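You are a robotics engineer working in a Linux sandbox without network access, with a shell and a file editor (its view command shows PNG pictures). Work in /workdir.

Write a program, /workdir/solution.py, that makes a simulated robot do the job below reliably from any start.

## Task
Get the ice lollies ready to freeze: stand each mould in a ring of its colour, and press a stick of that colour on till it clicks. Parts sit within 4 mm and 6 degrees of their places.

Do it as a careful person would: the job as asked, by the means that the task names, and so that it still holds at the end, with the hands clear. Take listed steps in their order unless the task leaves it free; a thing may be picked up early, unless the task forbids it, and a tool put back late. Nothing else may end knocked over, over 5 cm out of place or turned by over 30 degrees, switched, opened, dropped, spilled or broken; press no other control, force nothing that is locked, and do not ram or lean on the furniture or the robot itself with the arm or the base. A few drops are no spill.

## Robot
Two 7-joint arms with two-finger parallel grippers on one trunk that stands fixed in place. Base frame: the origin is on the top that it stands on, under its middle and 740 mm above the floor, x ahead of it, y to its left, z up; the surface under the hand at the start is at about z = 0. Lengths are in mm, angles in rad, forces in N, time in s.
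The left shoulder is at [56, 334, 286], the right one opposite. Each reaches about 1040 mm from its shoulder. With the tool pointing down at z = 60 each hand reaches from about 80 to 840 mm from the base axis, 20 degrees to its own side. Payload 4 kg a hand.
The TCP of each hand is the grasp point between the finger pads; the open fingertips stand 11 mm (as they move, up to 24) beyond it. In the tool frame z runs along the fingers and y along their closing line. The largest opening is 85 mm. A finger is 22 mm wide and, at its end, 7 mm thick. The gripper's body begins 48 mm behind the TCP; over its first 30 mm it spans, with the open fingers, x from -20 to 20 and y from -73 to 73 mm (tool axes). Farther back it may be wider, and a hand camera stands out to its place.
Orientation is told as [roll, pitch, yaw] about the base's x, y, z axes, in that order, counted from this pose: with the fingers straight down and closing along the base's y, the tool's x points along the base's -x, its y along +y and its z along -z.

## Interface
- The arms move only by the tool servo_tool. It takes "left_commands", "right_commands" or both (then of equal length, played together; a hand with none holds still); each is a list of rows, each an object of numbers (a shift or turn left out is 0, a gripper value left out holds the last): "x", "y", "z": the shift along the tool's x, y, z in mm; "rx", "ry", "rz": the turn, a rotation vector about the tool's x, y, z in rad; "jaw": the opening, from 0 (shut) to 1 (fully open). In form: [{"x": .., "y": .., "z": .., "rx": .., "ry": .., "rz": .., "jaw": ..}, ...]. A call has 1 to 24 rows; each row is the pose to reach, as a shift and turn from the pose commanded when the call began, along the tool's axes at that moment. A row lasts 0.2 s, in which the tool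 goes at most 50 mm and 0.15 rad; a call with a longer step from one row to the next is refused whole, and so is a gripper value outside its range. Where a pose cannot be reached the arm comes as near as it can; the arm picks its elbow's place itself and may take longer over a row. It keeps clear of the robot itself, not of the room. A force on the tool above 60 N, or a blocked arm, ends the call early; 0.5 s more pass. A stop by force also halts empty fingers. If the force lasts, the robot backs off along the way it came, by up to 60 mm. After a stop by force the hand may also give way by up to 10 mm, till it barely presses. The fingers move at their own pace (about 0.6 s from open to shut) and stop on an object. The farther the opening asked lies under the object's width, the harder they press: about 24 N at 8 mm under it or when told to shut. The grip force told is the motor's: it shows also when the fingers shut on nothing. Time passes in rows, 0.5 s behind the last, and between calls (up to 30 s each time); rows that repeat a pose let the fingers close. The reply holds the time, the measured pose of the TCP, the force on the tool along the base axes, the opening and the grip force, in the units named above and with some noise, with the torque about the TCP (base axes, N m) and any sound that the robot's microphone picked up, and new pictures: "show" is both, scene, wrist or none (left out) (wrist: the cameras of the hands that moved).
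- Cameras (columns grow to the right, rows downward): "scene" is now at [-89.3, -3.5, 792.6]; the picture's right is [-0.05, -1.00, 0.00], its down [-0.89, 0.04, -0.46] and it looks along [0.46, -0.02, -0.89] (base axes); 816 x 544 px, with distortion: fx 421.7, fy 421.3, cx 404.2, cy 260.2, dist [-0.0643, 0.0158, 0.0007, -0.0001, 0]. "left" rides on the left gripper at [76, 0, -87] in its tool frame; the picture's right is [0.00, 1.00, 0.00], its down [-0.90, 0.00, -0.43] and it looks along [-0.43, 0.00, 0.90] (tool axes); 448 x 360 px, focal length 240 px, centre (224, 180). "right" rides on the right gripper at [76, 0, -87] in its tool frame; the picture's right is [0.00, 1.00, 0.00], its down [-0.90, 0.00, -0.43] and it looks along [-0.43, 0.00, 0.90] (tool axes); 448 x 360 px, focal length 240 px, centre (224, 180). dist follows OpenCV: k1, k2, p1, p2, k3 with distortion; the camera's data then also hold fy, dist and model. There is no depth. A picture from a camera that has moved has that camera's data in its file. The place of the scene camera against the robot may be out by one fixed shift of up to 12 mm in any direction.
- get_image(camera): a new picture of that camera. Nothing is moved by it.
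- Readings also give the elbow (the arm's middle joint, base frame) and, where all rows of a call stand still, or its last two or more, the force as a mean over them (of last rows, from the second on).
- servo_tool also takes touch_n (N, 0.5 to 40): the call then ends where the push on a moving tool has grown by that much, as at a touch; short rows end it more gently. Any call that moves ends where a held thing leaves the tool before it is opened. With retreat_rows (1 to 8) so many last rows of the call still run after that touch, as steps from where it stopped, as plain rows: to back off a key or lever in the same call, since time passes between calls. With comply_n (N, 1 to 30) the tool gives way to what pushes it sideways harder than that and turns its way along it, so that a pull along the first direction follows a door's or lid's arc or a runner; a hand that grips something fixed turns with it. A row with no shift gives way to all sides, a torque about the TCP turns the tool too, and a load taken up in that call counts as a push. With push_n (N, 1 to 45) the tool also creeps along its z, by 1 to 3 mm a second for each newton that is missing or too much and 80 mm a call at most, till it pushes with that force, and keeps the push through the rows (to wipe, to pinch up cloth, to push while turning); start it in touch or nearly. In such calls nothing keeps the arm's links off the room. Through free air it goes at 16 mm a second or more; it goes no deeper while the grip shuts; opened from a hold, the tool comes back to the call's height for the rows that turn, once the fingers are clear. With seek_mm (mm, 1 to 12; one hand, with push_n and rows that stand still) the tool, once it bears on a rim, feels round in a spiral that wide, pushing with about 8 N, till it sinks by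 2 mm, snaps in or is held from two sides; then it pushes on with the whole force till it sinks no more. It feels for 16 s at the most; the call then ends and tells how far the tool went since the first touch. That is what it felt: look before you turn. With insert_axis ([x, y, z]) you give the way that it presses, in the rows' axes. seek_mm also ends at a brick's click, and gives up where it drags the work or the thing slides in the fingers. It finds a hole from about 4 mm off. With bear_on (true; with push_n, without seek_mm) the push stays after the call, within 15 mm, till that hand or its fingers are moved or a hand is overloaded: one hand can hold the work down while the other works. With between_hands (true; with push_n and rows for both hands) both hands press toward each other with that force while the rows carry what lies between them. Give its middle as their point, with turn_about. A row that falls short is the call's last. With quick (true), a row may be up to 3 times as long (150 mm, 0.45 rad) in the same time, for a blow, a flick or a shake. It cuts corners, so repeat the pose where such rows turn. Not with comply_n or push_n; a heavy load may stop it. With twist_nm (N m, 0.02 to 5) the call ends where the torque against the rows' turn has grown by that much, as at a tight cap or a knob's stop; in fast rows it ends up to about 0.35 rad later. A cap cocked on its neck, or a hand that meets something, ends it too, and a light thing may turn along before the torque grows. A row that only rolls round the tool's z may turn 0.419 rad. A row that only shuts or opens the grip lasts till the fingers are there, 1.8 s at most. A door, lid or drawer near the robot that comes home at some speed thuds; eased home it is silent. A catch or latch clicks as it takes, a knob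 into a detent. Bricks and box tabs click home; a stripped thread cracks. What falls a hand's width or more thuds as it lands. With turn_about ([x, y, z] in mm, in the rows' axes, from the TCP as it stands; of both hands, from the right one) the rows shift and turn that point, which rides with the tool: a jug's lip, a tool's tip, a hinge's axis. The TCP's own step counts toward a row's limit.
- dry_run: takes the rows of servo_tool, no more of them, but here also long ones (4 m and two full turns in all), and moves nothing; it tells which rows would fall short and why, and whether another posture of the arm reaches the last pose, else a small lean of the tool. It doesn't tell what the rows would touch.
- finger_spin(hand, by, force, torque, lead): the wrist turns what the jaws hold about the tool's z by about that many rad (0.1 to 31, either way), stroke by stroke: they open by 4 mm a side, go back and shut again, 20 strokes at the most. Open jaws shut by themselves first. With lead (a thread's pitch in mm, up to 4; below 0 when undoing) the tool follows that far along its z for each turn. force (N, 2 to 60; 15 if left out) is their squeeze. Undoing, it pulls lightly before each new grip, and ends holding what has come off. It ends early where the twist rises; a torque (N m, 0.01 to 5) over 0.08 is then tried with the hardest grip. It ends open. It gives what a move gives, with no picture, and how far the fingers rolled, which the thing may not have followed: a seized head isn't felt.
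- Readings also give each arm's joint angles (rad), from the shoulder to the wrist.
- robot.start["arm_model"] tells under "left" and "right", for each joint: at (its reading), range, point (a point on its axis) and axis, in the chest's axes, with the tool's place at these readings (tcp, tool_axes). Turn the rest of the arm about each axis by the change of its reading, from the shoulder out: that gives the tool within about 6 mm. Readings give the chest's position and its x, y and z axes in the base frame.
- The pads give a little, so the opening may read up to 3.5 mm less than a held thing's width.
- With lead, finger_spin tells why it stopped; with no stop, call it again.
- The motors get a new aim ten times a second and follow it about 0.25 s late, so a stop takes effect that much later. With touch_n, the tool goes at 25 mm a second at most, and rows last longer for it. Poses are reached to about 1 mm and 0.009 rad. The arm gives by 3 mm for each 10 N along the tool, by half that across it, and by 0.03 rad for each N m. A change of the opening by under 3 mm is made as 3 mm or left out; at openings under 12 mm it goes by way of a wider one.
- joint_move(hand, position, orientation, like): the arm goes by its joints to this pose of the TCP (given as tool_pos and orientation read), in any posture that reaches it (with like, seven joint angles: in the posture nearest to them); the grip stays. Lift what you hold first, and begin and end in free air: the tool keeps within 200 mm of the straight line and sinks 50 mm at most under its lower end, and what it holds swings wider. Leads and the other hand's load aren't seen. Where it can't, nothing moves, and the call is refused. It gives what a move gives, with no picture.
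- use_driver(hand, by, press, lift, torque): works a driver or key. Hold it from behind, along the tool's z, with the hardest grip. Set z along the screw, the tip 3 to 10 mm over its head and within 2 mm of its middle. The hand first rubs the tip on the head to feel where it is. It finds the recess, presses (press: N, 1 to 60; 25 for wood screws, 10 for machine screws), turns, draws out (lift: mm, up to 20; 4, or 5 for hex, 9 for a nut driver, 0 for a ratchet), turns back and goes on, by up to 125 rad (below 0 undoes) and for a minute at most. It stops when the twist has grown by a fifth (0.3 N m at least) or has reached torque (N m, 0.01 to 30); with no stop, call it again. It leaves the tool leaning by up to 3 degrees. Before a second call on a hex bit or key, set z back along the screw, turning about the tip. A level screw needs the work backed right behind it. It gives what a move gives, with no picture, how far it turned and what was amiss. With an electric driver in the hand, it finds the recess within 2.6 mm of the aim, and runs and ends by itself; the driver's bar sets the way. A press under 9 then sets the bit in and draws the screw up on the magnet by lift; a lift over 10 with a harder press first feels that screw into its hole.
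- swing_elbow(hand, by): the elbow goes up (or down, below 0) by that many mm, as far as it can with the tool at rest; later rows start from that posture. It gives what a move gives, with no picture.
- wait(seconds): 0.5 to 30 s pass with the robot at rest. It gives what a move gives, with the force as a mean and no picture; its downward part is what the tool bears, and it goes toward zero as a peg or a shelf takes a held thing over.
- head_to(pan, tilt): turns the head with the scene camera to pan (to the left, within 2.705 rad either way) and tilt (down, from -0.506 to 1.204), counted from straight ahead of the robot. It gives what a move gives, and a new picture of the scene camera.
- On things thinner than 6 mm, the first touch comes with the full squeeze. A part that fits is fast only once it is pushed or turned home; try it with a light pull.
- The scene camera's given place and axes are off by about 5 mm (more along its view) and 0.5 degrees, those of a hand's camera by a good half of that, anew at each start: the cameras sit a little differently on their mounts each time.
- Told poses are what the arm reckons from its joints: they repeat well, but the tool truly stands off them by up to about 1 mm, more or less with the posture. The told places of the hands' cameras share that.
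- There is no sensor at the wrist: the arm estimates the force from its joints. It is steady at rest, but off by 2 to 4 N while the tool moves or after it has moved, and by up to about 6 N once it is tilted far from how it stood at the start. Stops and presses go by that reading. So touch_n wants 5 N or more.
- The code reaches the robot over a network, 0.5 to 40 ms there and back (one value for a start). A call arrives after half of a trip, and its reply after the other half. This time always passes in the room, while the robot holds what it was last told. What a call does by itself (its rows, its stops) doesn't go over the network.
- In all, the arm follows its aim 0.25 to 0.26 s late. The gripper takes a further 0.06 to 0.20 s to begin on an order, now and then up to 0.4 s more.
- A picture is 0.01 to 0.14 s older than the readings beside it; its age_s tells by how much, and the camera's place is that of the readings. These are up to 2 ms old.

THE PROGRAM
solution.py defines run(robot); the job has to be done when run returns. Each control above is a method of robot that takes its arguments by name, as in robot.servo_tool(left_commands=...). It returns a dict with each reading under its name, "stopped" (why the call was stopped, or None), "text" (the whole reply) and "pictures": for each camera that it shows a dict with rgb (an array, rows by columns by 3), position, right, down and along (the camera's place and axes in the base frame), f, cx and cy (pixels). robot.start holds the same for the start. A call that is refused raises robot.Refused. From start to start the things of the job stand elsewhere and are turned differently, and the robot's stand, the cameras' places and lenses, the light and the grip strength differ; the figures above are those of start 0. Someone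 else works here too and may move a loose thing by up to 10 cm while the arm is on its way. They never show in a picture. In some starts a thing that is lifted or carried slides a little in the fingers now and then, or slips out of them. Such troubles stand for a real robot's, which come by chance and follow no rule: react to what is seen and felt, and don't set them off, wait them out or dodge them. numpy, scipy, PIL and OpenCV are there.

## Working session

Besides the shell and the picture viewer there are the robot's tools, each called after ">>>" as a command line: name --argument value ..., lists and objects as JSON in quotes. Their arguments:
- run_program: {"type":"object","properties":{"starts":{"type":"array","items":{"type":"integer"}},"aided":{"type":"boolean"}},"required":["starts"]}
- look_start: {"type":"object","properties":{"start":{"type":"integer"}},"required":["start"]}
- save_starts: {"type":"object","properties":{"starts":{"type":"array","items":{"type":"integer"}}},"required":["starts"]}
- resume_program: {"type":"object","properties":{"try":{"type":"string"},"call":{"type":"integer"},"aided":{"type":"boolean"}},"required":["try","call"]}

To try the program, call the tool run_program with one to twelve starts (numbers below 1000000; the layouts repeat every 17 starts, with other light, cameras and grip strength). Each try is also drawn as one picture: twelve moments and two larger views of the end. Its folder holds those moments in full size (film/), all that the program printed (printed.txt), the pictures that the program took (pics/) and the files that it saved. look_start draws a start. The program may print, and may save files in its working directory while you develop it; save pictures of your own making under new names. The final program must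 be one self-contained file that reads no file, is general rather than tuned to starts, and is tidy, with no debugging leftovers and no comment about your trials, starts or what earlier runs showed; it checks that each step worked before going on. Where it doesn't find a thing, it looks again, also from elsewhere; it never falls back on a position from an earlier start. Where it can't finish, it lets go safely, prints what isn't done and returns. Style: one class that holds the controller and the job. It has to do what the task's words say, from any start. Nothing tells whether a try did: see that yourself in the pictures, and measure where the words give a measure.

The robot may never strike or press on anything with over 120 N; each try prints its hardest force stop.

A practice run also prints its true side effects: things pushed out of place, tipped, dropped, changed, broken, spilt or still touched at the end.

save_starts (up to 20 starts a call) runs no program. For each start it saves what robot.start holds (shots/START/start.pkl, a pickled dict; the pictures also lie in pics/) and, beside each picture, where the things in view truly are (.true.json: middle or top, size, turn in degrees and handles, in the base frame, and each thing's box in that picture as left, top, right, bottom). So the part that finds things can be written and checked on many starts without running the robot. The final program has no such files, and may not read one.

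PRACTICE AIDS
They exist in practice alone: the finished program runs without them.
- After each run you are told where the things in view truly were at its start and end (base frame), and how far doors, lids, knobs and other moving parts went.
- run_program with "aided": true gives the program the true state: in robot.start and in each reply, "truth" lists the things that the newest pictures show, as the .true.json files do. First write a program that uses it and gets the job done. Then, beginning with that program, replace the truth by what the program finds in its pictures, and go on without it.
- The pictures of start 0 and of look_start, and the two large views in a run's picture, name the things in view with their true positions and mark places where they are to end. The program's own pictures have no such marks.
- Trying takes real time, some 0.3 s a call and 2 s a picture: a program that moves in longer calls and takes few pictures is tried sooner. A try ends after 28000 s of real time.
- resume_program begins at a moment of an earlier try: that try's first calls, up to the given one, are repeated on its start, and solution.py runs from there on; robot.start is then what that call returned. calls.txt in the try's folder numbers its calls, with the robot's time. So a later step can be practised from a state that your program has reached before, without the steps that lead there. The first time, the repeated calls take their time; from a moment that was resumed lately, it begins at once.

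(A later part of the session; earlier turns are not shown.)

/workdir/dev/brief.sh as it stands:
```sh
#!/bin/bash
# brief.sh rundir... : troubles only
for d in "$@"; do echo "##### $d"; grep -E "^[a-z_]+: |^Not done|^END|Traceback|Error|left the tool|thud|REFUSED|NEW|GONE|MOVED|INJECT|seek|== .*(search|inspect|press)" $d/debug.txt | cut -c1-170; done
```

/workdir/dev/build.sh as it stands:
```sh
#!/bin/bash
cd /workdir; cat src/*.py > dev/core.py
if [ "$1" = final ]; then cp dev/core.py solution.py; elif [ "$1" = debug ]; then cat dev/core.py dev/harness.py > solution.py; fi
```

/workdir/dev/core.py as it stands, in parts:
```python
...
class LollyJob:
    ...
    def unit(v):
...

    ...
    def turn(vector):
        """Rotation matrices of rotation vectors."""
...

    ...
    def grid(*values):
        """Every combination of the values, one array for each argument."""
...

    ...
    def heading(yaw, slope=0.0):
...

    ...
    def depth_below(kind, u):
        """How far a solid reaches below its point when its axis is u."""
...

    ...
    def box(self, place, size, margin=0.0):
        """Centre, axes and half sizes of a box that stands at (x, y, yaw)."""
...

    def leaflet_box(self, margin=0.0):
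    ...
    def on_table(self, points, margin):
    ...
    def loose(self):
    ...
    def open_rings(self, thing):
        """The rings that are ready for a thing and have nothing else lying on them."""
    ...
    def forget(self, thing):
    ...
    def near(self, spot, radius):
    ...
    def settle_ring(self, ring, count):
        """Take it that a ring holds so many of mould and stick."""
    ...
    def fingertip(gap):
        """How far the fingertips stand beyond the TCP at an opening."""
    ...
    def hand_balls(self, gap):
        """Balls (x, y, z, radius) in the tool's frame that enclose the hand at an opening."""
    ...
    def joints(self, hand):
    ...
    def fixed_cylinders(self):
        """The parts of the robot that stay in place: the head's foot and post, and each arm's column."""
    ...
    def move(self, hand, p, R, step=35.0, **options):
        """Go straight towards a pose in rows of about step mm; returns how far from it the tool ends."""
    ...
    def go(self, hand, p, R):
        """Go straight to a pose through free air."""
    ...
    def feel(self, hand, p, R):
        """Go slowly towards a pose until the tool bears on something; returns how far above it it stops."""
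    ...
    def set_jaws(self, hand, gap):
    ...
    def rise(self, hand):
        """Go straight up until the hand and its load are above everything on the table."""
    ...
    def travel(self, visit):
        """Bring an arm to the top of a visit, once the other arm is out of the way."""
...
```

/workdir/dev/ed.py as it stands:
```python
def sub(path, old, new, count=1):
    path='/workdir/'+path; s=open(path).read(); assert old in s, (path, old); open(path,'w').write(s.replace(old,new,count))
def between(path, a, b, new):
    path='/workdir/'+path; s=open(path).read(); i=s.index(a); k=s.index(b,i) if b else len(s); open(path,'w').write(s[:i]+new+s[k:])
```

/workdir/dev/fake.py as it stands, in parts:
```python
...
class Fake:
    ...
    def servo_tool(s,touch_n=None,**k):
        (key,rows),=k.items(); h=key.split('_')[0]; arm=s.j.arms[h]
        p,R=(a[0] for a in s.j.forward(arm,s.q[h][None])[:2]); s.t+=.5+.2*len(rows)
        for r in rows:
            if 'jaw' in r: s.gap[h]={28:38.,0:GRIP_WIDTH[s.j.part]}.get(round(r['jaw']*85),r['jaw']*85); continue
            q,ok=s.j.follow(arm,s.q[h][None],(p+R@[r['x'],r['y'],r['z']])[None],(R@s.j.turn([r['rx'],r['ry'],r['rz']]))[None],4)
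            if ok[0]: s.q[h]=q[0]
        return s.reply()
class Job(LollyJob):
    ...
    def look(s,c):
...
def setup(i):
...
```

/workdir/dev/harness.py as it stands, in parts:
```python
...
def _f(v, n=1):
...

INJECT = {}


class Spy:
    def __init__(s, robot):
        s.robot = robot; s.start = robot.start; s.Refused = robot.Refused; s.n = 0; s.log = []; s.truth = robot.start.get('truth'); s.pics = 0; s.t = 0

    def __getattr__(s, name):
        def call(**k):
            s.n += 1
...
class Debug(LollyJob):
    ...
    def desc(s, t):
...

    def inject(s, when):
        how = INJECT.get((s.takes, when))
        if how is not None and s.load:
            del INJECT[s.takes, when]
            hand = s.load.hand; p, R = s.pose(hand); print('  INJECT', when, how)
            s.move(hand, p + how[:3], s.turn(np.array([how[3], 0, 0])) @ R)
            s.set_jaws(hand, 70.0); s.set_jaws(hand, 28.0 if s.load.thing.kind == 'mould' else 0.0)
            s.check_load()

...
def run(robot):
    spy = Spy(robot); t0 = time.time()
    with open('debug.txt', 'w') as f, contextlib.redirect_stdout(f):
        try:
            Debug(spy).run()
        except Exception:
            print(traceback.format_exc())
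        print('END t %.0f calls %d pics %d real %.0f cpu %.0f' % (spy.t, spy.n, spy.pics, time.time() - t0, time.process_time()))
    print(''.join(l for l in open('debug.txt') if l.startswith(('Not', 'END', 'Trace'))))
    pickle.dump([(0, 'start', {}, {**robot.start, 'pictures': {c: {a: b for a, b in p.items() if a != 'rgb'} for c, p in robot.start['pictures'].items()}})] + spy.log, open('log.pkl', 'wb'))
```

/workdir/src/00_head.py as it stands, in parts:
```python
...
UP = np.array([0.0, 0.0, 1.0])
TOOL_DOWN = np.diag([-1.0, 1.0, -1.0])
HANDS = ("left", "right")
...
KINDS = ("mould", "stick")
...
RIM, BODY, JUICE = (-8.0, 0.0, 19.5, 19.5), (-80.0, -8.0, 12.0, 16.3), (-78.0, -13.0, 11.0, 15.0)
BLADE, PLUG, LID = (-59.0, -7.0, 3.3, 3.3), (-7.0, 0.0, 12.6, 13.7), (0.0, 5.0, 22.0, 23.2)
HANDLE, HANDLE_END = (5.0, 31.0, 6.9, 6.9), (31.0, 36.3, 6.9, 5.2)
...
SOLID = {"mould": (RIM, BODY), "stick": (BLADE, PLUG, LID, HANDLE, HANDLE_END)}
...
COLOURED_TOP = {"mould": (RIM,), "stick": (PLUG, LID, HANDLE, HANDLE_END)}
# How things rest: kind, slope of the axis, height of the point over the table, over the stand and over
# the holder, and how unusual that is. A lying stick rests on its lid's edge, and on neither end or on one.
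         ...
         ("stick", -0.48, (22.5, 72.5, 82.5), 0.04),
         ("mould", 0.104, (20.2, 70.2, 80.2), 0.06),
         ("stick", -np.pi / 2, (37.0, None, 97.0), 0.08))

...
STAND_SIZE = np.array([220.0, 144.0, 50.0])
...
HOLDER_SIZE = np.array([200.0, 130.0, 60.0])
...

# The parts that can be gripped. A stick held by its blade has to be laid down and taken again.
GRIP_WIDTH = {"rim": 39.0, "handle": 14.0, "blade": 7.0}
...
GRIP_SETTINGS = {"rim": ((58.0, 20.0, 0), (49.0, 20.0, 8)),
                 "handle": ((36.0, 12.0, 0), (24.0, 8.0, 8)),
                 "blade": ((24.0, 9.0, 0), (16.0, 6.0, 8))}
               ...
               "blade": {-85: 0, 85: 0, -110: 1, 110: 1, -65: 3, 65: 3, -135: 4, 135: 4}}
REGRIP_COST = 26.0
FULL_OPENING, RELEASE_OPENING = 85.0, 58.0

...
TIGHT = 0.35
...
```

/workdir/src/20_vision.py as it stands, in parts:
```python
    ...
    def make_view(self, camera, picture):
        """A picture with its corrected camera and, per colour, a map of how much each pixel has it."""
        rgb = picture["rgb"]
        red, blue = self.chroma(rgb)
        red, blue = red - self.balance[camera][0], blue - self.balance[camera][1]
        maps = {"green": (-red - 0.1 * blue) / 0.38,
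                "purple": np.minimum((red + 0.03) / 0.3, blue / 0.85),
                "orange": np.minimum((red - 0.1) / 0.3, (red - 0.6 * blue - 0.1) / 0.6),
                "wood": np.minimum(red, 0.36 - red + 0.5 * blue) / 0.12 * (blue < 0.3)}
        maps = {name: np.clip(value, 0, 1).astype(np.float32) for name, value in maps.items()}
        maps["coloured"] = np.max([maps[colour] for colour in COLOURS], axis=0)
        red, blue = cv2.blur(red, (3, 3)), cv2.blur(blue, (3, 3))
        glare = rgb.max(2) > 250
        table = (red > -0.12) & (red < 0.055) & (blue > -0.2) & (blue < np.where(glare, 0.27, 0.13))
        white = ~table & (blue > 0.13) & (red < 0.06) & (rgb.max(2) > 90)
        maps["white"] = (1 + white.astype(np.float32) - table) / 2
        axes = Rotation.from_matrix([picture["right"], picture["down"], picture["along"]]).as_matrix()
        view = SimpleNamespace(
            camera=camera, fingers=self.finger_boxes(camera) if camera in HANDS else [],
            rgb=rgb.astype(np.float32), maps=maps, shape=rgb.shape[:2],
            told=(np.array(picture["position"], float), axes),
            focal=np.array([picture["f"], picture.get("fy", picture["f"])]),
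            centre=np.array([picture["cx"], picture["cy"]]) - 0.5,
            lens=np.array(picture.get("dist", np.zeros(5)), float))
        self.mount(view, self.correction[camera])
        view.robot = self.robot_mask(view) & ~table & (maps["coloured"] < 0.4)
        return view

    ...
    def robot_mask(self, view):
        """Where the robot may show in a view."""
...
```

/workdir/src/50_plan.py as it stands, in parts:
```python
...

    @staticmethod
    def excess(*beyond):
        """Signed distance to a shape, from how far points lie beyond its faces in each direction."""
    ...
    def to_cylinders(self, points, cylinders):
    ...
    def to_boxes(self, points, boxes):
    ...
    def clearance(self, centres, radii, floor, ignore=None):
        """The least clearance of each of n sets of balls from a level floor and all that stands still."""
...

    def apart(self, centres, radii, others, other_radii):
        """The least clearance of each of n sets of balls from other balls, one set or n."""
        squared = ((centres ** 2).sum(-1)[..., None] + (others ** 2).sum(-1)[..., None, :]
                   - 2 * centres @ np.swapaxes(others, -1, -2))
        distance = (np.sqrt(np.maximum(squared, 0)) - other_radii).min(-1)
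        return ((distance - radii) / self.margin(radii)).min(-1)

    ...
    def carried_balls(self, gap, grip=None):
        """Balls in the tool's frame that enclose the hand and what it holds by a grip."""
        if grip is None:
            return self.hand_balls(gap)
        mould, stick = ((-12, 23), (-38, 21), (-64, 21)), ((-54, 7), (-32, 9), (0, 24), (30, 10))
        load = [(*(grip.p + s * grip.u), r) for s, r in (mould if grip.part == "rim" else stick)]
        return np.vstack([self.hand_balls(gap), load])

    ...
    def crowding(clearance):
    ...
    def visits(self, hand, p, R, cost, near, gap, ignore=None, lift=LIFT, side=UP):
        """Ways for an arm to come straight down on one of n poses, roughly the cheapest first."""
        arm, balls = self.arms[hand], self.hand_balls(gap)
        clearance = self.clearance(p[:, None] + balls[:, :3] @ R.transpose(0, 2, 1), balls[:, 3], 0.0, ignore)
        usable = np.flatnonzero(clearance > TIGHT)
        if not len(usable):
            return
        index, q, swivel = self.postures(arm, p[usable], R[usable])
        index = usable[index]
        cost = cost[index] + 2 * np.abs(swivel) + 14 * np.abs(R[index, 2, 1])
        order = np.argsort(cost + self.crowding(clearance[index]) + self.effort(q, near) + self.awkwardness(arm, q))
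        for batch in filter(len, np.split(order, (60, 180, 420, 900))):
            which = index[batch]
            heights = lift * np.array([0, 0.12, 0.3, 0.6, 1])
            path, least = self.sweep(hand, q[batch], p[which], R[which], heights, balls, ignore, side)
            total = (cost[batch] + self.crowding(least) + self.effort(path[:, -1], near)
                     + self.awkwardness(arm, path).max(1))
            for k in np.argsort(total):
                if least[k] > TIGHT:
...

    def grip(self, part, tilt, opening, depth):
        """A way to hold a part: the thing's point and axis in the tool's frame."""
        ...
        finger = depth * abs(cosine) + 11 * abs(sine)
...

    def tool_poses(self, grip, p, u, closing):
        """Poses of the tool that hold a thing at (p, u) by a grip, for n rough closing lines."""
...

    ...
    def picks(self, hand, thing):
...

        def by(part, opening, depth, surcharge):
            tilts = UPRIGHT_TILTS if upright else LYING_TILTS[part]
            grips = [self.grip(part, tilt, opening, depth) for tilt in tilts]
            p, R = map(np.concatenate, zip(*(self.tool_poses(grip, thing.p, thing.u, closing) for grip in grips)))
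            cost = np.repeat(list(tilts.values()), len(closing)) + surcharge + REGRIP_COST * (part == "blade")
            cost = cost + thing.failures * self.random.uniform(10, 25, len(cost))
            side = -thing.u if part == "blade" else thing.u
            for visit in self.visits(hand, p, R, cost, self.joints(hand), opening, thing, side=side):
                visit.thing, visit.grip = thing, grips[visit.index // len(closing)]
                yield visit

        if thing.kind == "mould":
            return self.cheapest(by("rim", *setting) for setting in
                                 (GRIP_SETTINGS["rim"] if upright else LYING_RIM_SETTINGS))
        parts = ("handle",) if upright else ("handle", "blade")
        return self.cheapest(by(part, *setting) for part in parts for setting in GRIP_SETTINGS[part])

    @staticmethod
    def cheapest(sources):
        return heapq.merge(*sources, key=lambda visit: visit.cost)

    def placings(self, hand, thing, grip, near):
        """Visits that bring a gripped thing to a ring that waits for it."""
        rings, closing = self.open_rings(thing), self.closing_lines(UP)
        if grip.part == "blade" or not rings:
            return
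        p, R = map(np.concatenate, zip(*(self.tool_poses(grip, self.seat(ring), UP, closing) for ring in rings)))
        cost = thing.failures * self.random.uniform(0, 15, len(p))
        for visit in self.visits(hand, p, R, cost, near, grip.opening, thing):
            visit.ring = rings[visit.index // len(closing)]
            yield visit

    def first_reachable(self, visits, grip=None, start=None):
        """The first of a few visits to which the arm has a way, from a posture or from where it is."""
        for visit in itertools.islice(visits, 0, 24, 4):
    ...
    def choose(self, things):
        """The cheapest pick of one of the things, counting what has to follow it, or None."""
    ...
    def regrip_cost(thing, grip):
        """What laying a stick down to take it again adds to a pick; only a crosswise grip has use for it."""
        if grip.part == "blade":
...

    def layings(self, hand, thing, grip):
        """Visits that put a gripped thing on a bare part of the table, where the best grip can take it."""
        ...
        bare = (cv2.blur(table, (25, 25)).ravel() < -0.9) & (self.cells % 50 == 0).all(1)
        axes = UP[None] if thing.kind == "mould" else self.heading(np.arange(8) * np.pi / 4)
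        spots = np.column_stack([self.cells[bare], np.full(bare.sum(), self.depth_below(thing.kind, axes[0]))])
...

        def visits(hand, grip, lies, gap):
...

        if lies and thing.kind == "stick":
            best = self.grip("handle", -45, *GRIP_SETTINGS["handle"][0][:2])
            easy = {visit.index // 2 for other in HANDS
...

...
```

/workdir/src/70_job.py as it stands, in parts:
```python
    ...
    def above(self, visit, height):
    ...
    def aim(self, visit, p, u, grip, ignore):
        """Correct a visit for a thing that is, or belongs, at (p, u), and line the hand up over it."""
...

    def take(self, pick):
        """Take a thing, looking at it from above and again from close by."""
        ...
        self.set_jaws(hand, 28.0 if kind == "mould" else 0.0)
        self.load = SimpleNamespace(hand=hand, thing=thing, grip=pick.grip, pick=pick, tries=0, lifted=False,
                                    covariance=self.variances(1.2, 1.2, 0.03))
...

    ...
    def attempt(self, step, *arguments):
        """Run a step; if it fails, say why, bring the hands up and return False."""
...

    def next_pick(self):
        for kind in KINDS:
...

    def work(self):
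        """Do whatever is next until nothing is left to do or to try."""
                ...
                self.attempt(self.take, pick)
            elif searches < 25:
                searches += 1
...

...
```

```bash
cd /workdir; cp -r src /tmp/src_v2; cat > /tmp/e.py <<'E'
import sys; sys.path.insert(0,'/workdir/dev')
from ed import *
between('src/00_head.py','# The parts that can be gripped.','REGRIP_COST','''# The parts that can be gripped. A thing held by its lower part has to be laid down and taken again.
UPPER_PART, LOWER_PART = {"mould": "rim", "stick": "handle"}, {"mould": "body", "stick": "blade"}
GRIP_WIDTH = {"rim": 39.0, "body": 30.0, "handle": 14.0, "blade": 7.0}
# For each part: the opening, how far behind the fingertips the axis crosses the pads, and a cost.
UPRIGHT_GRIPS = {"rim": ((58.0, 20.0, 0), (49.0, 20.0, 8)), "handle": ((36.0, 12.0, 0), (24.0, 8.0, 8))}
LYING_GRIPS = {"rim": ((58.0, 10.0, 0), (49.0, 8.0, 8)), "handle": UPRIGHT_GRIPS["handle"],
               "body": ((50.0, 8.0, 0), (40.0, 6.0, 8)), "blade": ((24.0, 9.0, 0), (16.0, 6.0, 8))}
# Costs of the angles, in degrees, between the fingers and the axis; below 0 the camera is on the low side.
UPRIGHT_TILTS = {0: 0, -15: 2, 15: 2, -30: 4, 30: 4, -45: 7, 45: 7}
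CROSSWISE_TILTS = {-85: 0, 85: 0, -110: 1, 110: 1, -65: 3, 65: 3, -135: 4, 135: 4}
LYING_TILTS = {"rim": {-45: 0, 45: 0, -30: 1, 30: 1, -60: 3, 60: 3, -75: 8, 75: 8, -90: 12, 90: 12},
               "handle": {-45: 0, -30: 1, -60: 4, 45: 7, 60: 8, -72: 8, 72: 11, -85: 12, 85: 14},
               "body": CROSSWISE_TILTS, "blade": CROSSWISE_TILTS}
''')
sub('src/00_head.py','''("mould", 0.104, (20.2, 70.2, 80.2), 0.06),
         ("stick", -np.pi / 2, (37.0, None, 97.0), 0.08))''','''("mould", LYING_SLOPE["mould"], (20.2, 70.2, 80.2), 0.06),
         ("stick", -np.pi / 2, (37.0, None, 97.0), 0.08),
         ("mould", -np.pi / 2, (0.01, None, None), 0.12))''')
sub('src/00_head.py','''# How things rest:''','''LYING_SLOPE = {"mould": 0.104, "stick": 0.0}
# How things rest:''')
sub('src/20_vision.py','''view.robot = self.robot_mask(view) & ~table & (maps["coloured"] < 0.4)''','''view.robot = self.robot_mask(view) & ((rgb.max(2) < 70) | ~table) & (maps["coloured"] < 0.4)''')
sub('src/50_plan.py','''(mould if grip.part == "rim" else stick)''','''(mould if grip.kind == "mould" else stick)''')
between('src/50_plan.py','    def grip(self, part','    def tool_poses','''    def grip(self, kind, part, tilt, opening, depth):
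        """A way to hold a part: the thing's point and axis in the tool's frame."""
        sine, cosine = np.sin(np.radians(tilt)), np.cos(np.radians(tilt))
        finger = depth * abs(cosine) + 11 * abs(sine)
        station = {"rim": -4.0, "body": -42.0, "handle": 8 + finger, "blade": -12 - finger - 35 * max(cosine, 0)}[part]
        u = np.array([sine, 0.0, -cosine])
        return SimpleNamespace(kind=kind, part=part, lower=part == LOWER_PART[kind], opening=opening, station=station,
                               p=(self.fingertip(GRIP_WIDTH[part]) - depth) * UP - station * u, u=u)

''')
between('src/50_plan.py','        def by(part','    @staticmethod\n    def cheapest','''        def by(part, opening, depth, surcharge):
            tilts = UPRIGHT_TILTS if upright else LYING_TILTS[part]
            grips = [self.grip(thing.kind, part, tilt, opening, depth) for tilt in tilts]
            p, R = map(np.concatenate, zip(*(self.tool_poses(grip, thing.p, thing.u, closing) for grip in grips)))
            cost = np.repeat(list(tilts.values()), len(closing)) + surcharge + REGRIP_COST * grips[0].lower
            cost = cost + thing.failures * self.random.uniform(10, 25, len(cost))
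            side = -thing.u if grips[0].lower else thing.u
            for visit in self.visits(hand, p, R, cost, self.joints(hand), opening, thing, side=side):
                visit.thing, visit.grip = thing, grips[visit.index // len(closing)]
                yield visit

        settings = UPRIGHT_GRIPS if upright else LYING_GRIPS
        return self.cheapest(by(part, *setting) for part in (UPPER_PART[thing.kind], LOWER_PART[thing.kind])
                             for setting in settings.get(part, ()))

    def shoves(self, hand, thing):
        """Visits from which the shut fingertips can shove an end of a thing towards open space."""
        ends = {"mould": (BODY[0], RIM[1]), "stick": (BLADE[0] + 8, LID[0], HANDLE[1])}[thing.kind]
        station, course, run_up, spin, tilt = self.grid(ends, np.arange(24) * np.pi / 12, (20.0, 40.0),
                                                        np.arange(4) * np.pi / 2, (0.0, 0.4, -0.4))
        end, way = thing.p + station[:, None] * thing.u, self.heading(course)
        R = self.turn((course + spin)[:, None] * UP) @ self.turn(tilt[:, None] * [0, 1, 0]) @ TOOL_DOWN
        p, balls = end - 3 * UP - self.fingertip(0.0) * R[:, :, 2], self.hand_balls(0.0)
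        stroke = np.min([self.clearance((p + gone * way)[:, None] + balls[:, :3] @ R.transpose(0, 2, 1), balls[:, 3],
                                        0.0, thing) for gone in np.linspace(0, SHOVE, 4)], axis=0)
        ahead = np.stack([end + SHOVE * way, thing.p - 25 * thing.u + SHOVE * way], 1)
        room = self.clearance(ahead, np.full(2, 20.0), -1000.0, thing)
        good = np.flatnonzero((stroke > TIGHT) & (room > 0) & self.on_table(end + SHOVE * way, 70))
        cost = self.crowding(stroke) - 6 * np.minimum(room, 4) + thing.failures * self.random.uniform(0, 4, len(p))
        for visit in self.visits(hand, (p - run_up[:, None] * way)[good], R[good], cost[good], self.joints(hand), 0.0):
            visit.thing, visit.goal = thing, (p + SHOVE * way)[good[visit.index]]
            yield visit

''')
sub('src/00_head.py','FULL_OPENING, RELEASE_OPENING','SHOVE = 40.0\nFULL_OPENING, RELEASE_OPENING')
sub('src/50_plan.py','''if grip.part == "blade" or not rings''','''if grip.lower or not rings''')
between('src/50_plan.py','''        """What laying a stick down''','    def layings','''        """What laying a thing down to take it again adds to a pick; only a crosswise grip has use for it."""
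        if grip.lower:
            return 4.0
        return REGRIP_COST + 10 * thing.failures if abs(grip.u[0]) > 0.8 else np.inf

''')
sub('src/50_plan.py','''        axes = UP[None] if thing.kind == "mould" else self.heading(np.arange(8) * np.pi / 4)''','''        axes = UP[None] if grip.part == "rim" else self.heading(np.arange(8) * np.pi / 4, LYING_SLOPE[thing.kind])''')
sub('src/50_plan.py','''        if lies and thing.kind == "stick":
            best = self.grip("handle", -45, *GRIP_SETTINGS["handle"][0][:2])''','''        if lies and len(axes) > 1:
            part = UPPER_PART[thing.kind]
            best = self.grip(thing.kind, part, -45, *LYING_GRIPS[part][0][:2])''')
sub('src/50_plan.py','''        clearance = self.clearance(p[:, None] + balls[:, :3] @ R.transpose(0, 2, 1), balls[:, 3], 0.0, ignore)
        usable''','''        clearance = self.hand_clearance(p, R, gap, ignore)
        usable''')
sub('src/50_plan.py','''        p, balls = end - 3 * UP - self.fingertip(0.0) * R[:, :, 2], self.hand_balls(0.0)
        stroke = np.min([self.clearance((p + gone * way)[:, None] + balls[:, :3] @ R.transpose(0, 2, 1), balls[:, 3],
                                        0.0, thing) for gone in np.linspace(0, SHOVE, 4)], axis=0)''','''        p = end - 3 * UP - self.fingertip(0.0) * R[:, :, 2]
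        stroke = np.min([self.hand_clearance(p + s * way, R, 0.0, thing) for s in np.linspace(0, SHOVE, 4)], axis=0)''')
sub('src/50_plan.py','''    def apart(self''','''    def hand_clearance(self, p, R, gap, ignore):
        """The least clearance of a hand alone, in n poses."""
        balls = self.hand_balls(gap)
        return self.clearance(p[:, None] + balls[:, :3] @ R.transpose(0, 2, 1), balls[:, 3], 0.0, ignore)

    def apart(self''')
between('src/70_job.py','    def take(self','        self.load = Simple','''    def confirm(self, hand, thing, kind):
        """Look at a thing with a hand; raise unless it is there."""
        if self.look(hand) is not thing.view or thing.kind != kind:
            if thing.failures > 3:
                self.forget(thing)
            raise RuntimeError(f"the {thing.colour} {kind} is not where it was")

    def shove(self, visit):
        """Move a thing that the fingers cannot get round."""
        hand, thing = visit.hand, visit.thing
        thing.failures += 1
        place = thing.p
        self.set_jaws(hand, 0.0)
        self.travel(visit)
        self.confirm(hand, thing, thing.kind)
        if np.linalg.norm(thing.p - place) > 4:
            raise RuntimeError("the hand's goal has moved")
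        self.go(hand, self.above(visit, 60.0), visit.R)
        if self.feel(hand, visit.p, visit.R) < 8:
            self.move(hand, visit.goal, visit.R, step=5.0, touch_n=8.0)
        self.rise(hand)
        self.doubt[self.near(thing.p, 120)] += 5
        self.forget(thing)
        self.look(hand)

    def take(self, pick):
        """Take a thing, looking at it from above and again from close by."""
        hand, thing, kind = pick.hand, pick.thing, pick.thing.kind
        thing.failures += 1
        self.set_jaws(hand, pick.gap)
        self.travel(pick)
        for height in (50.0, None):
            self.confirm(hand, thing, kind)
            self.aim(pick, thing.p, thing.u, pick.grip, thing)
            if height:
                self.go(hand, self.above(pick, height), pick.R)
        if self.feel(hand, pick.p, pick.R) > 3:
            raise RuntimeError(f"the hand met something on its way to the {thing.colour} {kind}")
        self.set_jaws(hand, GRIP_WIDTH[pick.grip.part] - 11 if kind == "mould" else 0.0)
''')
between('src/70_job.py','    def next_pick','    def work','''    def wanted(self, kind):
        return [thing for thing in self.loose() if thing.kind == kind and thing.failures < 8 and self.open_rings(thing)]

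    def next_pick(self):
        return next(filter(None, (self.choose(self.wanted(kind)) for kind in KINDS)), None)

    def next_shove(self):
        return self.first_reachable(self.cheapest(self.shoves(hand, thing) for hand in HANDS for kind in KINDS
                                                  for thing in self.wanted(kind)))

''')
sub('src/70_job.py','''            elif searches < 25:''','''            elif not (missing and searches < 4) and (shove := self.next_shove()):
                self.attempt(self.shove, shove)
            elif searches < 25:''')
sub('dev/fake.py','''{28:38.,0:GRIP_WIDTH[s.j.part]}''','''{28:38.,19:29.,0:GRIP_WIDTH[s.j.part]}''')
E
python /tmp/e.py; dev/build.sh debug; cat > dev/mc.py <<'E'
"""How often can a fallen thing not be picked (or shoved)?"""
import sys; sys.path.insert(0,'dev')
from fake import *
rng=np.random.default_rng(int(sys.argv[2])); N=int(sys.argv[1]); out=[]
for i in range(17):
    j=setup(i)
    for h in HANDS: j.attempt(j.park,h)
    base=j.things
    for k in range(N):
        kind=rng.choice(KINDS); j.things=[]
        for ring in range(6):
            j.settle_ring(ring,(0 if ring==0 else rng.integers(2)) if kind=='mould' else (1 if ring==0 else 1+rng.integers(2)))
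        if kind=='mould': j.things+=[t for t in base if t.kind=='stick']
        slope=.104 if kind=='mould' else rng.choice([0,.32,-.48])
        # slide it along a random way until it touches something
        while True:
            u=j.heading(rng.uniform(0,6.283),slope); p=np.array([rng.uniform(100,600),rng.uniform(-500,500),j.depth_below(kind,u)]); way=j.heading(rng.uniform(0,6.283))
            S=np.array([(s,r0+(r1-r0)*(s-a)/(b-a)) for a,b,r0,r1 in SOLID[kind] for s in np.linspace(a,b,5)])
            side=j.unit(np.cross(u,UP)); up=np.cross(side,u); ang=np.arange(12)*np.pi/6
            loc=(S[:,0,None,None]*u+S[:,1,None,None]*(np.cos(ang)[:,None]*side+np.sin(ang)[:,None]*up)).reshape(-1,3)
            P=p+np.arange(0,120,1.)[:,None]*way
            c=j.clearance(P[:,None]+loc,np.zeros(len(loc)),-1000.)*4+2
            if c[0]>0 and (c<0).any() and j.on_table(P[np.argmax(c<0)],40): p=P[np.argmax(c<0)]; break
        t=SimpleNamespace(kind=kind,colour=j.ring_colours[0],p=p,u=u,ring=None,clicked=False,failures=0,grain=1,quality=1,view=None); j.things.append(t)
        t0=time.time(); pk=j.choose([t]); sh=None if pk else j.first_reachable(j.cheapest(j.shoves(h,t) for h in HANDS))
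        pts=p+loc; what=min([(j.to_boxes(pts,[j.box(j.stand,STAND_SIZE)]).min(),'stand'),(j.to_boxes(pts,[j.box(j.holder,HOLDER_SIZE)]).min(),'holder'),(j.to_cylinders(pts,j.fixed_cylinders()).min(),'robot'),(j.to_boxes(pts,[j.leaflet_box(10)]).min(),'leaflet'),(5,'other')])[1]
        res=pk.grip.part if pk else 'shove' if sh else 'NONE'
        out.append((kind,what,res))
        if res=='NONE': print(i,kind,what,p.round(),u.round(2),'%.1fs'%(time.time()-t0),flush=True)
import collections
for k,v in sorted(collections.Counter(out).items()): print(*k,v)
E
time python dev/mc.py 14 0
```

```text
0 mould holder [ 256. -232.   20.] [ 0.16 -0.98  0.1 ] 0.4s
2 mould leaflet [673. 158.  20.] [-0.98 -0.15  0.1 ] 0.4s
3 mould holder [388. -81.  20.] [0.96 0.26 0.1 ] 0.4s
6 mould other [ 128. -241.   20.] [-0.27  0.96  0.1 ] 0.4s
6 mould stand [204.   1.  20.] [0.96 0.24 0.1 ] 0.4s
8 mould stand [ 233. -146.   20.] [0.99 0.12 0.1 ] 0.5s
8 mould other [ 215. -338.   20.] [-0.48 -0.87  0.1 ] 0.4s
8 stick holder [ 253. -198.   23.] [-0.09  1.    0.  ] 0.5s
9 mould other [ 497. -298.   20.] [ 0.99 -0.01  0.1 ] 0.5s
9 mould stand [ 268. -139.   20.] [-0.23 -0.97  0.1 ] 0.5s
9 mould holder [ 427. -308.   20.] [ 0.13 -0.99  0.1 ] 0.5s
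mould holder NONE 3
mould holder body 6
mould holder rim 9
mould holder shove 4
mould leaflet NONE 1
mould leaflet body 8
mould leaflet rim 4
mould leaflet shove 8
mould other NONE 3
mould other body 10
mould other rim 14
mould other shove 2
mould robot body 7
mould robot rim 15
mould robot shove 1
mould stand NONE 3
mould stand body 7
mould stand rim 9
mould stand shove 6
stick holder NONE 1
stick holder blade 23
stick holder handle 13
stick holder shove 3
stick leaflet blade 13
stick leaflet handle 8
stick robot blade 11
stick robot handle 6
stick robot shove 3
stick stand blade 23
stick stand handle 9
stick stand shove 5
real	2m3.875s
user	2m7.113s
sys	0m0.251s
```

```bash
cd /workdir; cat > /tmp/e.py <<'E'
import sys; sys.path.insert(0,'/workdir/dev')
from ed import *
sub('dev/harness.py','INJECT = {}\n','''INJECT = {}
DROPS = 2


def plan_drops(robot):
    rng = np.random.default_rng(int(robot.start['pictures']['scene']['rgb'].sum()) + 1)
    for n in rng.choice(np.arange(1, 15), DROPS, replace=False):
        INJECT[int(n), 'over'] = [*rng.uniform(-80, 80, 2).round(), 10, round(rng.uniform(-.25, .25), 2)]
''')
sub('dev/harness.py','''    spy = Spy(robot); t0 = time.time()
''','''    spy = Spy(robot); t0 = time.time(); plan_drops(robot)
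''')
sub('dev/harness.py','''    def inject(s, when):''','''    def shove(s, v):
        print('  shove', v.hand, 'from', _f(v.p), 'to', _f(v.goal), 'cl %.1f' % v.clearance, s.desc(v.thing))
        super().shove(v)

    def inject(s, when):''')
sub('dev/brief.sh','(search|inspect|press)','(search|inspect|press|shove)')
sub('dev/brief.sh','|REFUSED','')
E
python /tmp/e.py; dev/build.sh debug; cat > dev/end.py <<'E'
"""Judge runs by the true places at their ends (from the log's last truth of each thing)."""
E
ls runs/012_start10; cat runs/012_start10/calls.txt | sed -n 310,316p
```

```text
calls.txt
debug.txt
film
film.png
log.pkl
pics
printed.txt
solution.py
310 502.9 s servo_tool
311 502.9 s get_image
312 503.9 s servo_tool
313 503.9 s get_image
314 506.8 s joint_move
315 506.8 s get_image
316 506.9 s get_image
```

>>> run_program --starts '[10,17,19,20,22,24,25,28]' --aided true

```text
start 10: the program ran to its end; ended at 680 s after 431 calls; force stops 0; side effects: none; picture: runs/013_start10/film.png
truly, at the start (base frame, mm): lolly stand middle [343.0, -217.0, 25.0], turned 88.0 degrees; green lolly mould middle [369.0, 143.0, 40.0], turned -137.0 degrees; purple lolly mould middle [332.0, 211.0, 40.0], turned 70.0 degrees; orange lolly mould middle [407.0, 225.0, 40.0], turned -96.0 degrees; orange lolly mould middle [278.0, -11.0, 40.0], turned -92.0 degrees; green lolly mould middle [173.0, 115.0, 40.0], turned -76.0 degrees; purple lolly mould middle [463.0, 104.0, 40.0], turned -147.0 degrees; green lolly stick middle [205.0, -568.0, 23.0], turned 139.0 degrees; purple lolly stick middle [375.0, -470.0, 56.0], turned -90.0 degrees; orange lolly stick middle [469.0, -196.0, 23.0], turned 29.0 degrees; orange lolly stick middle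 [466.0, -520.0, 23.0], turned -168.0 degrees; green lolly stick middle [221.0, -341.0, 23.0], turned -92.0 degrees; purple lolly stick middle [202.0, -128.0, 23.0], turned 169.0 degrees; stick holder middle [340.0, -470.0, 30.0], turned -90.0 degrees; leaflet middle [641.0, -244.0, 133.0], turned -89.0 degrees
truly, at the end (base frame, mm): lolly stand middle [343.0, -217.0, 25.0], turned 88.0 degrees; green lolly mould middle [308.0, -216.0, 45.0], turned 173.0 degrees; purple lolly mould middle [378.0, -218.0, 45.0], turned -4.0 degrees; orange lolly mould middle [382.0, -148.0, 45.0], turned -147.0 degrees; orange lolly mould middle [306.0, -285.0, 45.0], turned -107.0 degrees; green lolly mould middle [375.0, -288.0, 45.0], turned -165.0 degrees; purple lolly mould middle [311.0, -145.0, 45.0], turned -178.0 degrees; green lolly stick middle [375.0, -288.0, 74.0], turned 133.0 degrees; purple lolly stick middle [378.0, -218.0, 74.0], turned -45.0 degrees; orange lolly stick middle [306.0, -285.0, 74.0], turned -14.0 degrees; orange lolly stick middle [382.0, -148.0, 74.0], turned -71.0 degrees; green lolly stick middle [308.0, -216.0, 74.0], turned 167.0 degrees; purple lolly stick middle [311.0, -145.0, 74.0], turned 115.0 degrees; stick holder middle [340.0, -470.0, 30.0], turned -90.0 degrees
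END t 680 calls 431 pics 109 real 611 cpu 70

start 17: the program ran to its end; ended at 597 s after 385 calls; force stops 0; side effects: none; picture: runs/013_start17/film.png
truly, at the start (base frame, mm): lolly stand middle [350.0, 12.0, 25.0], turned -90.0 degrees; green lolly mould middle [535.0, 195.0, 40.0], turned 37.0 degrees; purple lolly mould middle [352.0, 414.0, 40.0], turned 127.0 degrees; orange lolly mould middle [428.0, 201.0, 40.0], turned -107.0 degrees; orange lolly mould middle [198.0, 207.0, 40.0], turned -14.0 degrees; green lolly mould middle [218.0, 44.0, 40.0], turned -37.0 degrees; purple lolly mould middle [493.0, 96.0, 40.0], turned 120.0 degrees; green lolly stick middle [220.0, -306.0, 23.0], turned -69.0 degrees; purple lolly stick middle [473.0, -303.0, 23.0], turned 2.0 degrees; orange lolly stick middle [166.0, 114.0, 23.0], turned 4.0 degrees; orange lolly stick middle [494.0, -205.0, 23.0], turned -167.0 degrees; green lolly stick middle [370.0, -447.0, 23.0], turned 13.0 degrees; purple lolly stick middle [199.0, -137.0, 23.0], turned -156.0 degrees; stick holder middle [340.0, -270.0, 30.0], turned -90.0 degrees; leaflet middle [697.0, -34.0, 133.0], turned -88.0 degrees
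truly, at the end (base frame, mm): lolly stand middle [350.0, 12.0, 25.0], turned -90.0 degrees; green lolly mould middle [385.0, 11.0, 45.0], turned 8.0 degrees; purple lolly mould middle [316.0, 11.0, 45.0], turned 66.0 degrees; orange lolly mould middle [385.0, 81.0, 45.0], turned -138.0 degrees; orange lolly mould middle [314.0, -57.0, 45.0], turned -43.0 degrees; green lolly mould middle [315.0, 81.0, 45.0], turned -21.0 degrees; purple lolly mould middle [384.0, -58.0, 45.0], turned 91.0 degrees; green lolly stick middle [315.0, 81.0, 74.0], turned -137.0 degrees; purple lolly stick middle [316.0, 11.0, 74.0], turned -38.0 degrees; orange lolly stick middle [385.0, 81.0, 74.0], turned -47.0 degrees; orange lolly stick middle [314.0, -57.0, 74.0], turned -124.0 degrees; green lolly stick middle [385.0, 11.0, 74.0], turned -167.0 degrees; purple lolly stick middle [384.0, -58.0, 74.0], turned 46.0 degrees; stick holder middle [340.0, -270.0, 30.0], turned -90.0 degrees
END t 597 calls 385 pics 98 real 521 cpu 56

start 19: the program ran to its end; ended at 602 s after 390 calls; force stops 0; side effects: none; picture: runs/013_start19/film.png
truly, at the start (base frame, mm): lolly stand middle [406.0, 72.0, 25.0], turned 2.0 degrees; green lolly mould middle [169.0, 64.0, 40.0], turned -140.0 degrees; purple lolly mould middle [230.0, 187.0, 40.0], turned 0.0 degrees; orange lolly mould middle [401.0, 243.0, 40.0], turned 63.0 degrees; orange lolly mould middle [513.0, 223.0, 40.0], turned -44.0 degrees; green lolly mould middle [484.0, -74.0, 40.0], turned -64.0 degrees; purple lolly mould middle [421.0, 391.0, 40.0], turned -67.0 degrees; green lolly stick middle [178.0, -342.0, 23.0], turned -60.0 degrees; purple lolly stick middle [207.0, -14.0, 23.0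], turned 180.0 degrees; orange lolly stick middle [217.0, -93.0, 23.0], turned 18.0 degrees; orange lolly stick middle [361.0, -460.0, 23.0], turned -3.0 degrees; green lolly stick middle [473.0, -226.0, 23.0], turned 41.0 degrees; purple lolly stick middle [144.0, -181.0, 23.0], turned -164.0 degrees; leaflet middle [661.0, -72.0, 133.0], turned -92.0 degrees; stick holder middle [340.0, -270.0, 30.0], turned -90.0 degrees
truly, at the end (base frame, mm): lolly stand middle [406.0, 72.0, 25.0], turned 2.0 degrees; green lolly mould middle [405.0, 107.0, 45.0], turned -170.0 degrees; purple lolly mould middle [407.0, 37.0, 45.0], turned -15.0 degrees; orange lolly mould middle [335.0, 104.0, 45.0], turned 32.0 degrees; orange lolly mould middle [478.0, 40.0, 45.0], turned -59.0 degrees; green lolly mould middle [338.0, 34.0, 45.0], turned -34.0 degrees; purple lolly mould middle [475.0, 111.0, 45.0], turned -112.0 degrees; green lolly stick middle [405.0, 107.0, 74.0], turned -136.0 degrees; purple lolly stick middle [475.0, 111.0, 74.0], turned 90.0 degrees; orange lolly stick middle [478.0, 40.0, 74.0], turned 43.0 degrees; orange lolly stick middle [335.0, 104.0, 74.0], turned 177.0 degrees; green lolly stick middle [338.0, 34.0, 74.0], turned -171.0 degrees; purple lolly stick middle [407.0, 37.0, 74.0], turned -136.0 degrees; stick holder middle [340.0, -270.0, 30.0], turned -90.0 degrees
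END t 602 calls 390 pics 96 real 546 cpu 56

start 20: the program ran to its end; ended at 646 s after 432 calls; force stops 0; side effects: none; picture: runs/013_start20/film.png
truly, at the start (base frame, mm): lolly stand middle [300.0, 50.0, 25.0], turned -90.0 degrees; green lolly mould middle [417.0, 151.0, 40.0], turned 91.0 degrees; purple lolly mould middle [154.0, 334.0, 40.0], turned -30.0 degrees; orange lolly mould middle [238.0, 357.0, 40.0], turned -178.0 degrees; orange lolly mould middle [154.0, 137.0, 40.0], turned -119.0 degrees; green lolly mould middle [424.0, 229.0, 40.0], turned -44.0 degrees; purple lolly mould middle [353.0, 288.0, 40.0], turned 25.0 degrees; green lolly stick middle [433.0, -81.0, 23.0], turned -112.0 degrees; purple lolly stick middle [531.0, -152.0, 23.0], turned -143.0 degrees; orange lolly stick middle [253.0, -151.0, 56.0], turned -88.0 degrees; orange lolly stick middle [101.0, -157.0, 23.0], turned -142.0 degrees; green lolly stick middle [473.0, -346.0, 23.0], turned -149.0 degrees; purple lolly stick middle [256.0, -215.0, 56.0], turned -88.0 degrees; stick holder middle [291.0, -214.0, 30.0], turned -88.0 degrees; leaflet middle [607.0, 134.0, 133.0], turned -84.0 degrees
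truly, at the end (base frame, mm): lolly stand middle [300.0, 50.0, 25.0], turned -90.0 degrees; green lolly mould middle [336.0, 50.0, 45.0], turned 76.0 degrees; purple lolly mould middle [266.0, 50.0, 45.0], turned -136.0 degrees; orange lolly mould middle [266.0, -20.0, 45.0], turned -178.0 degrees; orange lolly mould middle [335.0, 119.0, 45.0], turned -163.0 degrees; green lolly mould middle [266.0, 120.0, 45.0], turned -45.0 degrees; purple lolly mould middle [335.0, -21.0, 45.0], turned -20.0 degrees; green lolly stick middle [305.0, 94.0, 77.0], turned -171.0 degrees; purple lolly stick middle [266.0, 50.0, 74.0], turned 43.0 degrees; orange lolly stick middle [266.0, -20.0, 74.0], turned -73.0 degrees; orange lolly stick middle [335.0, 119.0, 74.0], turned 63.0 degrees; green lolly stick middle [266.0, 120.0, 74.0], turned 180.0 degrees; purple lolly stick middle [335.0, -21.0, 74.0], turned -73.0 degrees
Not done: one green mould has no stick clicked on
END t 646 calls 432 pics 140 real 581 cpu 72

start 22: the program ran to its end; ended at 672 s after 427 calls; force stops 2, the hardest at 74 N; side effects: none; picture: runs/013_start22/film.png
truly, at the start (base frame, mm): lolly stand middle [451.0, -28.0, 25.0], turned 161.0 degrees; green lolly mould middle [525.0, 348.0, 40.0], turned -107.0 degrees; purple lolly mould middle [190.0, 399.0, 40.0], turned 91.0 degrees; orange lolly mould middle [451.0, 173.0, 40.0], turned 58.0 degrees; orange lolly mould middle [317.0, 170.0, 40.0], turned -123.0 degrees; green lolly mould middle [397.0, 312.0, 40.0], turned 162.0 degrees; purple lolly mould middle [288.0, 311.0, 40.0], turned -42.0 degrees; green lolly stick middle [214.0, -146.0, 23.0], turned 121.0 degrees; purple lolly stick middle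 [346.0, -460.0, 23.0], turned 179.0 degrees; orange lolly stick middle [176.0, -260.0, 23.0], turned -171.0 degrees; orange lolly stick middle [495.0, -340.0, 23.0], turned -176.0 degrees; green lolly stick middle [150.0, -358.0, 23.0], turned -91.0 degrees; purple lolly stick middle [215.0, 4.0, 23.0], turned 39.0 degrees; stick holder middle [340.0, -270.0, 30.0], turned -90.0 degrees; leaflet middle [711.0, 30.0, 133.0], turned -89.0 degrees
truly, at the end (base frame, mm): lolly stand middle [451.0, -28.0, 25.0], turned 161.0 degrees; green lolly mould middle [530.0, -18.0, 45.0], turned -152.0 degrees; purple lolly mould middle [374.0, -38.0, 45.0], turned -74.0 degrees; orange lolly mould middle [507.0, -83.0, 45.0], turned -81.0 degrees; orange lolly mould middle [396.0, 29.0, 45.0], turned -152.0 degrees; green lolly mould middle [440.0, -61.0, 45.0], turned 120.0 degrees; purple lolly mould middle [463.0, 7.0, 45.0], turned -56.0 degrees; green lolly stick middle [530.0, -18.0, 74.0], turned 180.0 degrees; purple lolly stick middle [463.0, 6.0, 74.0], turned -54.0 degrees; orange lolly stick middle [396.0, 29.0, 74.0], turned 155.0 degrees; orange lolly stick middle [507.0, -83.0, 74.0], turned -166.0 degrees; green lolly stick middle [440.0, -61.0, 74.0], turned 89.0 degrees; purple lolly stick middle [374.0, -38.0, 74.0], turned -147.0 degrees; stick holder middle [340.0, -270.0, 30.0], turned -90.0 degrees
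END t 672 calls 427 pics 115 real 597 cpu 73

start 24: the program ran to its end; ended at 689 s after 423 calls; force stops 0; side effects: none; picture: runs/013_start24/film.png
truly, at the start (base frame, mm): lolly stand middle [435.0, -167.0, 25.0], turned 174.0 degrees; green lolly mould middle [209.0, -216.0, 40.0], turned 35.0 degrees; purple lolly mould middle [371.0, 10.0, 40.0], turned 123.0 degrees; orange lolly mould middle [155.0, -110.0, 40.0], turned -4.0 degrees; orange lolly mould middle [482.0, 232.0, 40.0], turned 34.0 degrees; green lolly mould middle [238.0, 84.0, 40.0], turned 150.0 degrees; purple lolly mould middle [497.0, 46.0, 40.0], turned -172.0 degrees; green lolly stick middle [203.0, -574.0, 23.0], turned 73.0 degrees; purple lolly stick middle [517.0, -484.0, 23.0], turned -21.0 degrees; orange lolly stick middle [115.0, -205.0, 23.0], turned -100.0 degrees; orange lolly stick middle [308.0, -336.0, 23.0], turned 159.0 degrees; purple lolly stick middle [470.0, -342.0, 23.0], turned -161.0 degrees; stick holder middle [340.0, -470.0, 30.0], turned -90.0 degrees; leaflet middle [666.0, -163.0, 133.0], turned -90.0 degrees
truly, at the end (base frame, mm): lolly stand middle [435.0, -167.0, 25.0], turned 174.0 degrees; green lolly mould middle [431.0, -201.0, 45.0], turned -42.0 degrees; purple lolly mould middle [439.0, -132.0, 45.0], turned 107.0 degrees; orange lolly mould middle [368.0, -124.0, 45.0], turned -33.0 degrees; orange lolly mould middle [502.0, -209.0, 45.0], turned 34.0 degrees; green lolly mould middle [507.0, -139.0, 45.0], turned 77.0 degrees; purple lolly mould middle [362.0, -196.0, 45.0], turned 171.0 degrees; green lolly stick middle [507.0, -139.0, 74.0], turned 106.0 degrees; purple lolly stick middle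 [439.0, -132.0, 74.0], turned 105.0 degrees; orange lolly stick middle [502.0, -209.0, 74.0], turned -39.0 degrees; orange lolly stick middle [368.0, -124.0, 74.0], turned 144.0 degrees; green lolly stick middle [431.0, -201.0, 74.0], turned -93.0 degrees; purple lolly stick middle [362.0, -196.0, 74.0], turned -176.0 degrees; stick holder middle [340.0, -470.0, 30.0], turned -90.0 degrees
END t 689 calls 423 pics 109 real 618 cpu 80

start 25: the program ran to its end; ended at 735 s after 460 calls; force stops 0; side effects: none; picture: runs/013_start25/film.png
truly, at the start (base frame, mm): lolly stand middle [208.0, -19.0, 25.0], turned -80.0 degrees; green lolly mould middle [324.0, 147.0, 40.0], turned 148.0 degrees; purple lolly mould middle [457.0, 288.0, 40.0], turned 59.0 degrees; orange lolly mould middle [393.0, 8.0, 40.0], turned 44.0 degrees; orange lolly mould middle [218.0, 341.0, 40.0], turned 70.0 degrees; green lolly mould middle [292.0, 221.0, 40.0], turned -29.0 degrees; purple lolly mould middle [220.0, 432.0, 40.0], turned 80.0 degrees; green lolly stick middle [173.0, -215.0, 23.0], turned 94.0 degrees; purple lolly stick middle [375.0, -270.0, 56.0], turned -90.0 degrees; orange lolly stick middle [491.0, -221.0, 23.0], turned -162.0 degrees; orange lolly stick middle [199.0, -374.0, 23.0], turned -93.0 degrees; green lolly stick middle [375.0, -104.0, 23.0], turned -22.0 degrees; purple lolly stick middle [503.0, -437.0, 23.0], turned -45.0 degrees; stick holder middle [340.0, -270.0, 30.0], turned -90.0 degrees; leaflet middle [651.0, 89.0, 133.0], turned -90.0 degrees
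truly, at the end (base frame, mm): lolly stand middle [208.0, -19.0, 25.0], turned -80.0 degrees; green lolly mould middle [242.0, -13.0, 45.0], turned -7.0 degrees; purple lolly mould middle [255.0, -81.0, 45.0], turned 0.0 degrees; orange lolly mould middle [230.0, 57.0, 45.0], turned 30.0 degrees; orange lolly mould middle [185.0, -93.0, 45.0], turned 89.0 degrees; green lolly mould middle [162.0, 43.0, 45.0], turned -29.0 degrees; purple lolly mould middle [173.0, -24.0, 45.0], turned 4.0 degrees; green lolly stick middle [162.0, 43.0, 74.0], turned 68.0 degrees; purple lolly stick middle [173.0, -24.0, 74.0], turned 154.0 degrees; orange lolly stick middle [230.0, 57.0, 74.0], turned 10.0 degrees; orange lolly stick middle [185.0, -93.0, 74.0], turned 0.0 degrees; green lolly stick middle [242.0, -13.0, 74.0], turned 31.0 degrees; purple lolly stick middle [255.0, -81.0, 74.0], turned 30.0 degrees; stick holder middle [340.0, -270.0, 30.0], turned -90.0 degrees
solution.py:1623: UserWarning: Gimbal lock detected. Setting third angle to zero since it is not possible to uniquely determine all angles.
  self.travel(visit)
END t 735 calls 460 pics 120 real 645 cpu 81

start 28: the program ran to its end; ended at 807 s after 519 calls; force stops 0; side effects: none; picture: runs/013_start28/film.png
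truly, at the start (base frame, mm): lolly stand middle [410.0, -51.0, 25.0], turned -169.0 degrees; green lolly mould middle [289.0, 243.0, 40.0], turned 145.0 degrees; purple lolly mould middle [448.0, 309.0, 40.0], turned 174.0 degrees; orange lolly mould middle [192.0, 237.0, 40.0], turned 134.0 degrees; orange lolly mould middle [403.0, 142.0, 40.0], turned 8.0 degrees; green lolly mould middle [314.0, 420.0, 40.0], turned 162.0 degrees; purple lolly mould middle [361.0, 211.0, 40.0], turned -20.0 degrees; green lolly stick middle [186.0, -186.0, 23.0], turned 82.0 degrees; purple lolly stick middle [379.0, -462.0, 23.0], turned 102.0 degrees; orange lolly stick middle [217.0, 12.0, 23.0], turned -46.0 degrees; orange lolly stick middle [524.0, -361.0, 23.0], turned 170.0 degrees; green lolly stick middle [256.0, -411.0, 23.0], turned 156.0 degrees; purple lolly stick middle [73.0, -183.0, 23.0], turned 17.0 degrees; stick holder middle [340.0, -270.0, 30.0], turned -90.0 degrees; leaflet middle [688.0, 11.0, 133.0], turned -95.0 degrees
truly, at the end (base frame, mm): lolly stand middle [410.0, -51.0, 25.0], turned -169.0 degrees; green lolly mould middle [473.0, -4.0, 45.0], turned 117.0 degrees; purple lolly mould middle [404.0, -15.0, 45.0], turned 125.0 degrees; orange lolly mould middle [485.0, -71.0, 45.0], turned 50.0 degrees; orange lolly mould middle [334.0, -30.0, 45.0], turned 12.0 degrees; green lolly mould middle [417.0, -84.0, 45.0], turned 72.0 degrees; purple lolly mould middle [348.0, -98.0, 45.0], turned -66.0 degrees; green lolly stick middle [473.0, -4.0, 74.0], turned 46.0 degrees; purple lolly stick middle [404.0, -15.0, 74.0], turned 178.0 degrees; orange lolly stick middle [313.0, 32.0, 18.0], turned -139.0 degrees; orange lolly stick middle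 [334.0, -30.0, 74.0], turned 168.0 degrees; green lolly stick middle [449.0, -47.0, 75.0], turned -161.0 degrees; purple lolly stick middle [348.0, -98.0, 74.0], turned -65.0 degrees; stick holder middle [340.0, -270.0, 30.0], turned -90.0 degrees
Not done: one green mould has no stick clicked on
Not done: one orange mould has no stick clicked on
END t 807 calls 519 pics 163 real 697 cpu 98
```

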